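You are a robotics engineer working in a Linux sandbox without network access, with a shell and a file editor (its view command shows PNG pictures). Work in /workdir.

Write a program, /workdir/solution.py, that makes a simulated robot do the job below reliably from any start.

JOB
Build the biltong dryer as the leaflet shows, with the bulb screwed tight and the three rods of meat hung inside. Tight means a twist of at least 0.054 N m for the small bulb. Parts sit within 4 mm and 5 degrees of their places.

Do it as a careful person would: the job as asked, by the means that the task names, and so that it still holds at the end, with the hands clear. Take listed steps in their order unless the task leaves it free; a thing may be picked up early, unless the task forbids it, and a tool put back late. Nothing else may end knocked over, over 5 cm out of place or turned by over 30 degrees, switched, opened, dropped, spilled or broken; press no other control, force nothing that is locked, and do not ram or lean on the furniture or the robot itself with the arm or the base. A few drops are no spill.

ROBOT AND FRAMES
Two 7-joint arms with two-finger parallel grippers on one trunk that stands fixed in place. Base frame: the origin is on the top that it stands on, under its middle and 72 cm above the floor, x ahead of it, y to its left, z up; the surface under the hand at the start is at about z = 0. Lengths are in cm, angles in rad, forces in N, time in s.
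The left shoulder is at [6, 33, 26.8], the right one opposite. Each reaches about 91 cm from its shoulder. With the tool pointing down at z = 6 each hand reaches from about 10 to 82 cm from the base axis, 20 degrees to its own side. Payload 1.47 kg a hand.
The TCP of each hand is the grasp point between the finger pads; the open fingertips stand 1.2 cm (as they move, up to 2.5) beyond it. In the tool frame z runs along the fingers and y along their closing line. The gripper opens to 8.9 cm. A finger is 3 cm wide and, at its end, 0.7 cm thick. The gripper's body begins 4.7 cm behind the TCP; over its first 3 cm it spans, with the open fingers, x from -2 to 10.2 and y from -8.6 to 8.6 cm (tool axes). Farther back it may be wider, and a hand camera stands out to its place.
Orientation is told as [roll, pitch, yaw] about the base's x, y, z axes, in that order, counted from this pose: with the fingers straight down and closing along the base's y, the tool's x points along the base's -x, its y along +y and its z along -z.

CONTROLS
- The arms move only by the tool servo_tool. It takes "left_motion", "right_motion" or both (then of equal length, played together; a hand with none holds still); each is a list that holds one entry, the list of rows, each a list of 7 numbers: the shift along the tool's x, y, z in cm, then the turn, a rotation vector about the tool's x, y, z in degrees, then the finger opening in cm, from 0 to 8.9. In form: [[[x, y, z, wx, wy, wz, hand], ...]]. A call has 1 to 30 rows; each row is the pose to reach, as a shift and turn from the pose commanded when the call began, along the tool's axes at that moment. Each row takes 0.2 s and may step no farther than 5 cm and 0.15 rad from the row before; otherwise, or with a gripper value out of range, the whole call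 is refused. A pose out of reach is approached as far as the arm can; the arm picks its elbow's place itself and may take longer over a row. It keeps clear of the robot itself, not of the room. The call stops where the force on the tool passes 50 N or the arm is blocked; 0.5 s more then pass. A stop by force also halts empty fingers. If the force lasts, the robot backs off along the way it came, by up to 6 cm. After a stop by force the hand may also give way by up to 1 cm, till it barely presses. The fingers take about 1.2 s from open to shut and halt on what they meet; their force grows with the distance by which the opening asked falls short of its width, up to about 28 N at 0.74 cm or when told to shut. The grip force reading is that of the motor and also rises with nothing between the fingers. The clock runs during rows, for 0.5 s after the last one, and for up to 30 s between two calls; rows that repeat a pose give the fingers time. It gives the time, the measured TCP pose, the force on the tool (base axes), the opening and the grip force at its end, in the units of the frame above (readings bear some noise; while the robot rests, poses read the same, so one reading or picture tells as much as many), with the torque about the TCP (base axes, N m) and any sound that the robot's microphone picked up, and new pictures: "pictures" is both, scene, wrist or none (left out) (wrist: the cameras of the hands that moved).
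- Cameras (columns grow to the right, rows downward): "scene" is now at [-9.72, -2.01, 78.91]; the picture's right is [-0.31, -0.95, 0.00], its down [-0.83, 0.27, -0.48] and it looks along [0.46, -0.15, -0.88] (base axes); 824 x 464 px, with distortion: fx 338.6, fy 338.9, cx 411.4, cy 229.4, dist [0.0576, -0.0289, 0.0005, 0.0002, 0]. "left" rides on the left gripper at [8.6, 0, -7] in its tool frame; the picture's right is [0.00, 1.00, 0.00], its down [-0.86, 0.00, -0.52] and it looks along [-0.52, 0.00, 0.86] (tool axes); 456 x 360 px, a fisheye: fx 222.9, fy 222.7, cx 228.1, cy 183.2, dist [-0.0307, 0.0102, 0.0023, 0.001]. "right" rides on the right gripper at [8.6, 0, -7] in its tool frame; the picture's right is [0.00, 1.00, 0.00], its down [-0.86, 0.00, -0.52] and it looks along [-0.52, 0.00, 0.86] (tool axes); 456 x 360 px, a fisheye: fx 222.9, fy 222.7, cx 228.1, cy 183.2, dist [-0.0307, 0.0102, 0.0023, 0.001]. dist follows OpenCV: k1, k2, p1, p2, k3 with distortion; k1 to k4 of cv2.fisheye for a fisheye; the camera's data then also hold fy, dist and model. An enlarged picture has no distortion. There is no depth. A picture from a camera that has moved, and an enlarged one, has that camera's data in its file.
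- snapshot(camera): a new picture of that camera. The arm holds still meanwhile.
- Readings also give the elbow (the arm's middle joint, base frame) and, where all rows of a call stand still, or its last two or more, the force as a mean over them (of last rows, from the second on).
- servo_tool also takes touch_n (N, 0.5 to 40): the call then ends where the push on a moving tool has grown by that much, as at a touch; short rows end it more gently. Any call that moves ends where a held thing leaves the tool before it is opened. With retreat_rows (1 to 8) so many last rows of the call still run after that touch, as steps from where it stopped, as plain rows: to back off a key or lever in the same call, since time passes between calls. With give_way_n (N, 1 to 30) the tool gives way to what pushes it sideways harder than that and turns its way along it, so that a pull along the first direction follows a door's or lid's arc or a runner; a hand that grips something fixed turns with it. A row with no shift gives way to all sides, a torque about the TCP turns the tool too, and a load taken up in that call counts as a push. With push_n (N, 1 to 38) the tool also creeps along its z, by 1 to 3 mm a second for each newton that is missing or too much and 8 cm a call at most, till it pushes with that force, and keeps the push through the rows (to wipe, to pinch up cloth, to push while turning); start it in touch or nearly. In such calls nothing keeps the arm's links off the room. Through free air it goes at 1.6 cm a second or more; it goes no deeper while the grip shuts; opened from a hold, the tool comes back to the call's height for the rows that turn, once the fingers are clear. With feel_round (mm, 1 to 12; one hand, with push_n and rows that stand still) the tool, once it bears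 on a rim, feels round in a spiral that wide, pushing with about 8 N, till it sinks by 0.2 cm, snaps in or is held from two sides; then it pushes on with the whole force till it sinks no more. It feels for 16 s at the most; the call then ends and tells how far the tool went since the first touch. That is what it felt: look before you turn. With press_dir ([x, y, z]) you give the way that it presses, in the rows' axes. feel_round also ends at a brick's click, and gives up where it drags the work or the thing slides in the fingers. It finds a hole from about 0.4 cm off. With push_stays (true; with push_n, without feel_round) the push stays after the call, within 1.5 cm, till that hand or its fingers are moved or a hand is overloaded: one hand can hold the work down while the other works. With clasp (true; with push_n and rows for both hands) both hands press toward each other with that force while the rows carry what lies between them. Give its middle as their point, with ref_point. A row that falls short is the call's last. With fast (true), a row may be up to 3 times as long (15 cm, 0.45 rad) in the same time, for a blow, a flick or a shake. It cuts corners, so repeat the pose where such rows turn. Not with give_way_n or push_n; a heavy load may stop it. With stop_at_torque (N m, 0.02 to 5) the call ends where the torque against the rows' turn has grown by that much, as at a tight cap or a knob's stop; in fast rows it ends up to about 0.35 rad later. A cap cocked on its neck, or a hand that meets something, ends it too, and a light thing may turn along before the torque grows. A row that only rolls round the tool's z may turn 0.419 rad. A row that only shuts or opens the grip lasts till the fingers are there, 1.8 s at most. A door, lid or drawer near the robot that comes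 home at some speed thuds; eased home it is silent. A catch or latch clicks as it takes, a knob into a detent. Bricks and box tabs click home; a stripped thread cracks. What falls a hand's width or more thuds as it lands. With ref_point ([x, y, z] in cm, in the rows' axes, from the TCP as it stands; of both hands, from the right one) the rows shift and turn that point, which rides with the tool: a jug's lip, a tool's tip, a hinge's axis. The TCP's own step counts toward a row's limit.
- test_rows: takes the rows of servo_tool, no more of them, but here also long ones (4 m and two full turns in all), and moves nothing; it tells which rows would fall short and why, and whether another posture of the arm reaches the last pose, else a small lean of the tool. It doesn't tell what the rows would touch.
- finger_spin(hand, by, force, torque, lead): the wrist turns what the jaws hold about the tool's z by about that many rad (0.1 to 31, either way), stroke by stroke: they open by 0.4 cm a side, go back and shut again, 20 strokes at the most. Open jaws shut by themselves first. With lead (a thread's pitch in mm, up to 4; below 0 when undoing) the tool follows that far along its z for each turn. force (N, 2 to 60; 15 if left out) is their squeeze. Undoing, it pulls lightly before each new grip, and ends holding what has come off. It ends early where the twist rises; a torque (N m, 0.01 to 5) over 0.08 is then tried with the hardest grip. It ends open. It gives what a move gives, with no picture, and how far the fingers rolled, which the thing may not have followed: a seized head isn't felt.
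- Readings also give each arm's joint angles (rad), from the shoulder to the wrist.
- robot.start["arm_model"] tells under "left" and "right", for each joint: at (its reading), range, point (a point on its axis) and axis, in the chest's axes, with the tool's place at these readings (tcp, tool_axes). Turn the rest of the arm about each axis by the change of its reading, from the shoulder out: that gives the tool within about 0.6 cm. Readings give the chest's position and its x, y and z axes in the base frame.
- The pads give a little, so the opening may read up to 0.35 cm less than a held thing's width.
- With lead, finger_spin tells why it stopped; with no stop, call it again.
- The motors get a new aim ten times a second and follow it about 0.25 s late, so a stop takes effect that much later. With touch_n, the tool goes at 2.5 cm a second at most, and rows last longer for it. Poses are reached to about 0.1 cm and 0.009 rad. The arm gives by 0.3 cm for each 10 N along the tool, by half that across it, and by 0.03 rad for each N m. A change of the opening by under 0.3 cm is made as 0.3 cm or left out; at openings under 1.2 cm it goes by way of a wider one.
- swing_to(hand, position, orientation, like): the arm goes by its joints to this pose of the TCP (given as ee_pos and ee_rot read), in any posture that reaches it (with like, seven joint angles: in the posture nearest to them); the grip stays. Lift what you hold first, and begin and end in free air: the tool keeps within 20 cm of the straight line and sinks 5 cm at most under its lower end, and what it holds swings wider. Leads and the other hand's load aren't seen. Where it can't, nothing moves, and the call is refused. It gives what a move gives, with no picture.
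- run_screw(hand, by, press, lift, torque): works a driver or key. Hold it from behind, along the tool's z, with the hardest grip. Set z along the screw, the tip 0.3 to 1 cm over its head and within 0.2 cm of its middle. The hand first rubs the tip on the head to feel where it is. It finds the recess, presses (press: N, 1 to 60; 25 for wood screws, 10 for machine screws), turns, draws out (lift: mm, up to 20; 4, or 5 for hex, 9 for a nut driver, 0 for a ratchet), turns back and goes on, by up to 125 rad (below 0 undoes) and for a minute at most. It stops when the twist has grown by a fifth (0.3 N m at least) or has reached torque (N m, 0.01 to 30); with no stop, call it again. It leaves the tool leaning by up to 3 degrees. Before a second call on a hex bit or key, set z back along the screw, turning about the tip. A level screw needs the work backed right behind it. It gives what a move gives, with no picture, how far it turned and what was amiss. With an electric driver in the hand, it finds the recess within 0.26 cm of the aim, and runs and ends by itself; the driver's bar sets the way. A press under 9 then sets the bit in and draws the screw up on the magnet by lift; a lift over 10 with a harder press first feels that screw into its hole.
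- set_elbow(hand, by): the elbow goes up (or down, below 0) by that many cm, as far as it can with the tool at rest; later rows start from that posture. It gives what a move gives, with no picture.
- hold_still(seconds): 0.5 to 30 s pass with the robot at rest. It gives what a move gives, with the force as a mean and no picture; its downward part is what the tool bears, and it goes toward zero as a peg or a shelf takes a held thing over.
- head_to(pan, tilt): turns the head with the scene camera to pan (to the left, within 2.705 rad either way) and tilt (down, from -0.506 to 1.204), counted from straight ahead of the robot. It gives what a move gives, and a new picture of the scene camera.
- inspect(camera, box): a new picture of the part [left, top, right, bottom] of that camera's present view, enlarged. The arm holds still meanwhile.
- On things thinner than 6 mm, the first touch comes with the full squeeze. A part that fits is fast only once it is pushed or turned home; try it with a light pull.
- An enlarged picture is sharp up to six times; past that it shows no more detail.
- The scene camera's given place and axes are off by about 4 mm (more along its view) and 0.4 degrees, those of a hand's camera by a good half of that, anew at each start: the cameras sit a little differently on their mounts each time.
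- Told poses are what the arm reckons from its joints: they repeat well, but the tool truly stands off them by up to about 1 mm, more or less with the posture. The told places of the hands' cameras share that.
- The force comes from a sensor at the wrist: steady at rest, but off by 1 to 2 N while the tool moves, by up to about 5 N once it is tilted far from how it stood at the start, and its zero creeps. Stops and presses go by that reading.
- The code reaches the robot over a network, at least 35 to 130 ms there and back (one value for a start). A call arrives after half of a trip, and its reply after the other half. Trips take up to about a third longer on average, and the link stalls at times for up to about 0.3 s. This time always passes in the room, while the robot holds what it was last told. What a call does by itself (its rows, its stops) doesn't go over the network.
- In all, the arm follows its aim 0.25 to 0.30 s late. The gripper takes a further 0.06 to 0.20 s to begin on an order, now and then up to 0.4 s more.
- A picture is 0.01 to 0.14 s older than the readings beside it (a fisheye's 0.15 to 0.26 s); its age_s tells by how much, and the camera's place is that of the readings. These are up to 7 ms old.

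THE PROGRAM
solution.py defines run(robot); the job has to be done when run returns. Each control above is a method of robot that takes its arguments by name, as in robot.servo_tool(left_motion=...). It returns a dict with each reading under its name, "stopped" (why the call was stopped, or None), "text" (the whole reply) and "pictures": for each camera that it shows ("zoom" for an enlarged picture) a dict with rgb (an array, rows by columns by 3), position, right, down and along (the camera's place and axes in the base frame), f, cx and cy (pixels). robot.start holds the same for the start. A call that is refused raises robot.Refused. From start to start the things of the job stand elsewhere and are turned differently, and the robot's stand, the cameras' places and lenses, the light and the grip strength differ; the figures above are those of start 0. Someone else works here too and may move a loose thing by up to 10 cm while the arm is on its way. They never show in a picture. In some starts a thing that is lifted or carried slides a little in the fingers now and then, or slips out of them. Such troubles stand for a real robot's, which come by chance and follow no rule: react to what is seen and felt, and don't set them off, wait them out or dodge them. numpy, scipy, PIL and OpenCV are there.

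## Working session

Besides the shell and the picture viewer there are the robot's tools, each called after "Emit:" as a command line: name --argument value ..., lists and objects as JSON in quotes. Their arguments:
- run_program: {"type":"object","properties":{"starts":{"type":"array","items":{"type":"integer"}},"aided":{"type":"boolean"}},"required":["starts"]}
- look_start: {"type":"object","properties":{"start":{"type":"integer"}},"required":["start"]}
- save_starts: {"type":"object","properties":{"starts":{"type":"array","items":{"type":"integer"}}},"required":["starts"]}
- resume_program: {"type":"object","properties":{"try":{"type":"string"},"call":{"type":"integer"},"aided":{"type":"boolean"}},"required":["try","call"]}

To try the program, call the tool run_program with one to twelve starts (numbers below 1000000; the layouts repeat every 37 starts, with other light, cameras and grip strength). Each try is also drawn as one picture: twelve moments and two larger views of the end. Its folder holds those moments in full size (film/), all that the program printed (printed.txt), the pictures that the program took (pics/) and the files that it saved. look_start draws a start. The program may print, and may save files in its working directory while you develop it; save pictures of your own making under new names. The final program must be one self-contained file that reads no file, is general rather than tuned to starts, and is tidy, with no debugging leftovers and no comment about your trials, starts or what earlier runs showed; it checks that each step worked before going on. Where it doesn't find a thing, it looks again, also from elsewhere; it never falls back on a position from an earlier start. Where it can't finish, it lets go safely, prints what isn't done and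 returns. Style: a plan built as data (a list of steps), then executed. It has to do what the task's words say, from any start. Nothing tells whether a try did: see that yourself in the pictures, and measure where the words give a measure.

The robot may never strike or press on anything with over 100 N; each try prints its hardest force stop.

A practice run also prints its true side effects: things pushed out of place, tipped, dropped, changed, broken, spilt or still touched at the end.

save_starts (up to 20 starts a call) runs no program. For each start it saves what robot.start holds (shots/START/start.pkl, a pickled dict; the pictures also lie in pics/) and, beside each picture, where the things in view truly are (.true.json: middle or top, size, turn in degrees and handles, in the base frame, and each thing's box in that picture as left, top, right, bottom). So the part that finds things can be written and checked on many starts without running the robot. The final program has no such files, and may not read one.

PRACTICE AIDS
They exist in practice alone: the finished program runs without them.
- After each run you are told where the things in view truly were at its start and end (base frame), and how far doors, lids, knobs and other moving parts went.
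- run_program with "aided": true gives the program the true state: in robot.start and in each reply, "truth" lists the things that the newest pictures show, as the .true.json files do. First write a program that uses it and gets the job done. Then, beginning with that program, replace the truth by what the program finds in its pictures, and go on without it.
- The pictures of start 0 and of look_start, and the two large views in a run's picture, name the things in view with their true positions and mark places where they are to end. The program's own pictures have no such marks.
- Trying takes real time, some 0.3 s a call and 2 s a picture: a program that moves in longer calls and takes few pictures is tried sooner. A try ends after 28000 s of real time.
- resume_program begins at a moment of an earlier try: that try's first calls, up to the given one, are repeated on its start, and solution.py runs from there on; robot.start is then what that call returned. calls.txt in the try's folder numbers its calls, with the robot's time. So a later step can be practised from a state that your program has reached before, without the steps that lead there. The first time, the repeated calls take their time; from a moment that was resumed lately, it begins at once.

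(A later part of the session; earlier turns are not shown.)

View /workdir/pics/a.png

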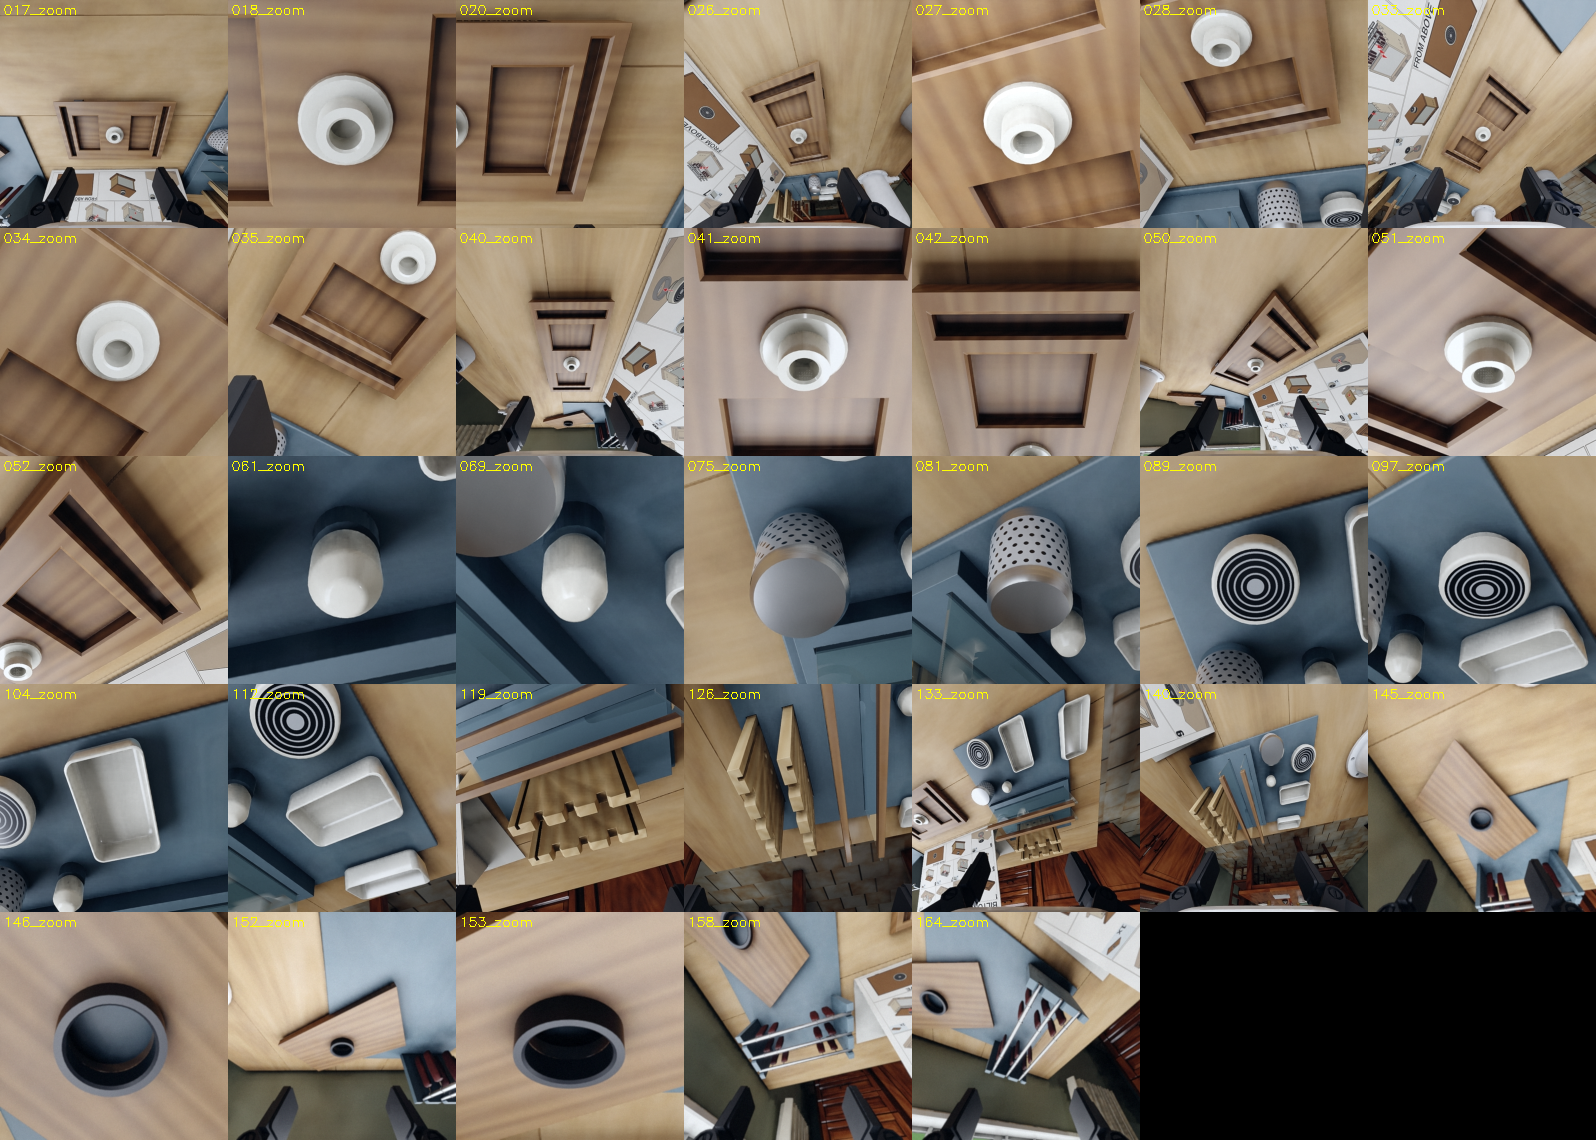

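```bash
cd /workdir && ls -la . src dev runs && cat src/00_head.py src/10_poses.py src/20_shapes.py
```

```text
.:
total 96
drwxr-xr-x  9 agent agent  4096 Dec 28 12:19 .
drwxr-xr-x 22 root  root   4096 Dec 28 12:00 ..
drwxr-xr-x  2 agent agent  4096 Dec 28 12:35 __pycache__
drwxr-xr-x  2 agent agent  4096 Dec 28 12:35 dev
drwxr-xr-x  2 agent agent  4096 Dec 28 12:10 pics
drwxr-xr-x 12 agent agent  4096 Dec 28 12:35 runs
drwxr-xr-x 39 agent agent  4096 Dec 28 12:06 shots
-rw-r--r--  1 agent agent  9193 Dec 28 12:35 solution.py
drwxr-xr-x  2 agent agent  4096 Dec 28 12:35 src
drwxr-xr-x  3 agent agent  4096 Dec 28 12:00 start0
-rw-r--r--  1 agent agent   565 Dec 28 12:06 tab.py
-rw-r--r--  1 agent agent 36867 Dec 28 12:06 tab.txt

dev:
total 52
drwxr-xr-x 2 agent agent 4096 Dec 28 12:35 .
drwxr-xr-x 9 agent agent 4096 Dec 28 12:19 ..
-rw-r--r-- 1 agent agent 2542 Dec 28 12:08 basic.py
-rw-r--r-- 1 agent agent  988 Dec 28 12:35 eng.py
-rw-r--r-- 1 agent agent 4786 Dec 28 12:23 hand0.py
-rw-r--r-- 1 agent agent  341 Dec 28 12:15 io_.py
-rw-r--r-- 1 agent agent 3562 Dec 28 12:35 kit0.py
-rw-r--r-- 1 agent agent  597 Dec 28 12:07 mont.py
-rw-r--r-- 1 agent agent  369 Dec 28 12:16 probe_data.py
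-rw-r--r-- 1 agent agent 1024 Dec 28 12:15 rect.py
-rw-r--r-- 1 agent agent 1230 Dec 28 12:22 rectv.py
-rwxr-xr-x 1 agent agent  257 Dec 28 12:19 x.sh

runs:
total 48
drwxr-xr-x 12 agent agent 4096 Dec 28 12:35 .
drwxr-xr-x  9 agent agent 4096 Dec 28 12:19 ..
drwxr-xr-x  3 agent agent 4096 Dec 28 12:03 002_start1
drwxr-xr-x  4 agent agent 4096 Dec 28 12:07 004_start0
drwxr-xr-x  4 agent agent 4096 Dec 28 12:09 005_start0
drwxr-xr-x  4 agent agent 4096 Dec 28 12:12 006_start0
drwxr-xr-x  4 agent agent 4096 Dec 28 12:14 007_start0
drwxr-xr-x  4 agent agent 4096 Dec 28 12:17 008_start0
drwxr-xr-x  4 agent agent 4096 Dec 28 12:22 009_start34
drwxr-xr-x  4 agent agent 4096 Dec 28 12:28 010_start30
drwxr-xr-x  4 agent agent 4096 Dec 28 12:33 011_start30
drwxr-xr-x  4 agent agent 4096 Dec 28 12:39 012_start30

src:
total 36
drwxr-xr-x 2 agent agent  4096 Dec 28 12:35 .
drwxr-xr-x 9 agent agent  4096 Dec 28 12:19 ..
-rw-r--r-- 1 agent agent   376 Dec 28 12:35 00_head.py
-rw-r--r-- 1 agent agent  2151 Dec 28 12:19 10_poses.py
-rw-r--r-- 1 agent agent  5169 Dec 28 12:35 20_shapes.py
-rw-r--r-- 1 agent agent 10863 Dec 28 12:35 30_seeing.py
"""Builds the biltong dryer. Lengths are in cm, angles in rad, forces in N."""
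import functools
import itertools
import math
from dataclasses import dataclass

import cv2
import numpy as np
from scipy import ndimage
from scipy.spatial import ConvexHull
from scipy.spatial.transform import Rotation

PI = math.pi
ROW_TURN = 0.14
OPEN = 8.9
PIXEL_ORIGIN = 0.0
FAINT_EDGE = 3.0

# ---------------------------------------------------------------- poses

def make_pose(position=(0, 0, 0), rotation=None):
    pose = np.eye(4)
    pose[:3, 3] = position
    if rotation is not None:
        pose[:3, :3] = rotation
    return pose


def shift(x=0.0, y=0.0, z=0.0):
    return make_pose((x, y, z))


def turn(x=0.0, y=0.0, z=0.0):
    return make_pose(rotation=Rotation.from_rotvec((x, y, z)).as_matrix())


def inverse(pose):
    return make_pose(-pose[:3, :3].T @ pose[:3, 3], pose[:3, :3].T)


def apply(pose, points):
    return np.asarray(points, float) @ pose[:3, :3].T + pose[:3, 3]


def rotvec(pose):
    return Rotation.from_matrix(pose[:3, :3]).as_rotvec()


def nudged(pose, change):
    """The pose shifted by change[:3] and turned by change[3:], in its own axes."""
    return pose @ shift(*change[:3]) @ turn(*change[3:])


def difference(start, end):
    """The change that nudges start into end."""
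    relative = inverse(start) @ end
    return np.r_[relative[:3, 3], rotvec(relative)]


def heading(pose):
    return math.atan2(pose[1, 0] - pose[0, 1], pose[0, 0] + pose[1, 1])


def tilt(pose):
    return math.acos(np.clip(pose[2, 2], -1, 1))


def upright(pose):
    return shift(*pose[:3, 3]) @ turn(z=heading(pose))


def wrap(angle):
    return (angle + PI) % (2 * PI) - PI


def unit(vectors):
    vectors = np.asarray(vectors, float)
    return vectors / np.maximum(np.linalg.norm(vectors, axis=-1, keepdims=True), 1e-9)


def distance(a, b):
    return float(np.linalg.norm(a[:3, 3] - b[:3, 3]))


DOWN = make_pose(rotation=np.diag([-1.0, 1.0, -1.0]))


def tool_pose(position, yaw=0.0, lean=0.0):
    """Fingers down, turned by yaw, then leant about the closing line (above 0 the camera's side rises)."""
    return shift(*position) @ turn(z=yaw) @ turn(y=lean) @ DOWN


def straight(start, end, step):
    """Poses along the straight way from start to end, at most step cm apart."""
    change = difference(start, end)
    count = max(1, math.ceil(max(np.linalg.norm(change[:3]) / step, np.linalg.norm(change[3:]) / ROW_TURN)))
    return [nudged(start, change * (k + 1) / count) for k in range(count)]

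# ---------------------------------------------------------------- shapes

class Solid:
    """A convex lump, for hiding edges and for keeping clear."""

    def __init__(self, corners):
        hull = ConvexHull(np.asarray(corners, float))
        self.planes = np.unique(hull.equations.round(5), axis=0)
        self.facets = hull.points[hull.simplices]
        self.middle = (hull.min_bound + hull.max_bound) / 2
        self.radius = float(np.linalg.norm(hull.points - self.middle, axis=1).max())

    def gap(self, points):
        return (points @ self.planes[:, :3].T + self.planes[:, 3]).max(axis=-1)

    def hides(self, points, eye):
        at_points = points @ self.planes[:, :3].T + self.planes[:, 3] + 0.02
        at_eye = self.planes[:, :3] @ eye + self.planes[:, 3] + 0.02
        slope = at_eye - at_points
        crossing = -at_points / np.where(np.abs(slope) < 1e-9, 1e-9, slope)
        enters = np.where(slope < 0, crossing, 0).max(axis=1)
        leaves = np.where(slope >= 0, crossing, 1).min(axis=1)
        return np.maximum(enters, 0) < np.minimum(leaves, 1)

    def skin(self, spacing=1.0):
        points = []
        for a, b, c in self.facets:
            count = math.ceil(max(map(np.linalg.norm, (b - a, c - a, c - b))) / (0.6 * spacing))
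            steps = np.array([(i, j) for i in range(count + 1) for j in range(count + 1 - i)]) / count
            points.append(a + steps @ np.array([b - a, c - a]))
        points = np.vstack([self.facets.reshape(-1, 3)] + points)
        return points[np.unique((points / spacing).round(), axis=0, return_index=True)[1]]


def rectangle(half_x, half_y, z, x=0.0, y=0.0, corner=0.0):
    """The corners of a level rectangle, anticlockwise, rounded off if asked."""
    points = []
    for quarter, (side_x, side_y) in enumerate(((1, 1), (-1, 1), (-1, -1), (1, -1))):
        for angle in (quarter + np.linspace(0, 1, 4 if corner else 1)) * PI / 2:
            points.append((x + side_x * (half_x - corner) + corner * math.cos(angle),
                           y + side_y * (half_y - corner) + corner * math.sin(angle), z))
    return points


def circle(radius, z, count=24):
    return [(radius * math.cos(a), radius * math.sin(a), z) for a in np.arange(count) * 2 * PI / count]


def block(half_x, half_y, low, high, x=0.0, y=0.0):
    return Solid(rectangle(half_x, half_y, low, x, y) + rectangle(half_x, half_y, high, x, y))


class Shape:
    """A part's edges in short pieces, its round surfaces and its solids, in the part's own axes."""

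    def __init__(self, piece=0.8):
        self.piece = piece
        self.pieces = np.zeros((0, 9))
        self.cones = []
        self.solids = []

    def line(self, start, end, facing=(0, 0, 0)):
        """An edge; with facing, it shows only from that side."""
        start, end = np.array(start, float), np.array(end, float)
        count = max(1, round(np.linalg.norm(end - start) / self.piece))
        half = (end - start) / count / 2
        rows = [np.r_[start + half * (2 * k + 1), half, unit(facing)] for k in range(count)]
        self.pieces = np.vstack([self.pieces, rows])

    def loop(self, points, facing=None):
        """A closed edge; facing is (outward, upward) for a level, anticlockwise one."""
        for start, end in zip(points, points[1:] + points[:1]):
            outward = unit(np.cross(np.subtract(end, start), (0, 0, 1)))
            self.line(start, end, facing[0] * outward + (0, 0, facing[1]) if facing else (0, 0, 0))

    def ring(self, radius, z, facing=None):
        self.loop(circle(radius * 1.008, z), facing)

    def box(self, half_x, half_y, low, high, x=0.0, y=0.0):
        lower, upper = rectangle(half_x, half_y, low, x, y), rectangle(half_x, half_y, high, x, y)
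        self.loop(lower)
        self.loop(upper)
        for start, end in zip(lower, upper):
            self.line(start, end)
        self.solids.append(Solid(lower + upper))

    def lathe(self, *profile):
        """A convex round body about z, from (radius, z) pairs."""
        self.cones += zip(profile, profile[1:])
        self.solids.append(Solid([point for radius, z in profile for point in circle(radius, z, 20)]))

    def edges(self, eye):
        """Middles and half spans of the pieces and outlines that face an eye."""
        facing = self.pieces[:, 6:]
        shows = ((unit(eye - self.pieces[:, :3]) * facing).sum(axis=1) > 0.12) | ~facing.any(axis=1)
        found = [self.pieces[shows, :6]]
        for (r0, z0), (r1, z1) in self.cones:
            cosine = (r0 + (r1 - r0) * (eye[2] - z0) / (z1 - z0)) / max(math.hypot(eye[0], eye[1]), 1e-6)
            if abs(cosine) < 1:
                count = max(1, round(math.hypot(r1 - r0, z1 - z0) / self.piece))
                for angle in math.atan2(eye[1], eye[0]) + math.acos(cosine) * np.array([-1, 1]):
                    start, end = (np.array([r * math.cos(angle), r * math.sin(angle), z]) for r, z in ((r0, z0), (r1, z1)))
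                    half = (end - start) / count / 2
                    found.append([np.r_[start + half * (2 * k + 1), half] for k in range(count)])
        found = np.vstack(found)
        return found[:, :3], found[:, 3:]
```

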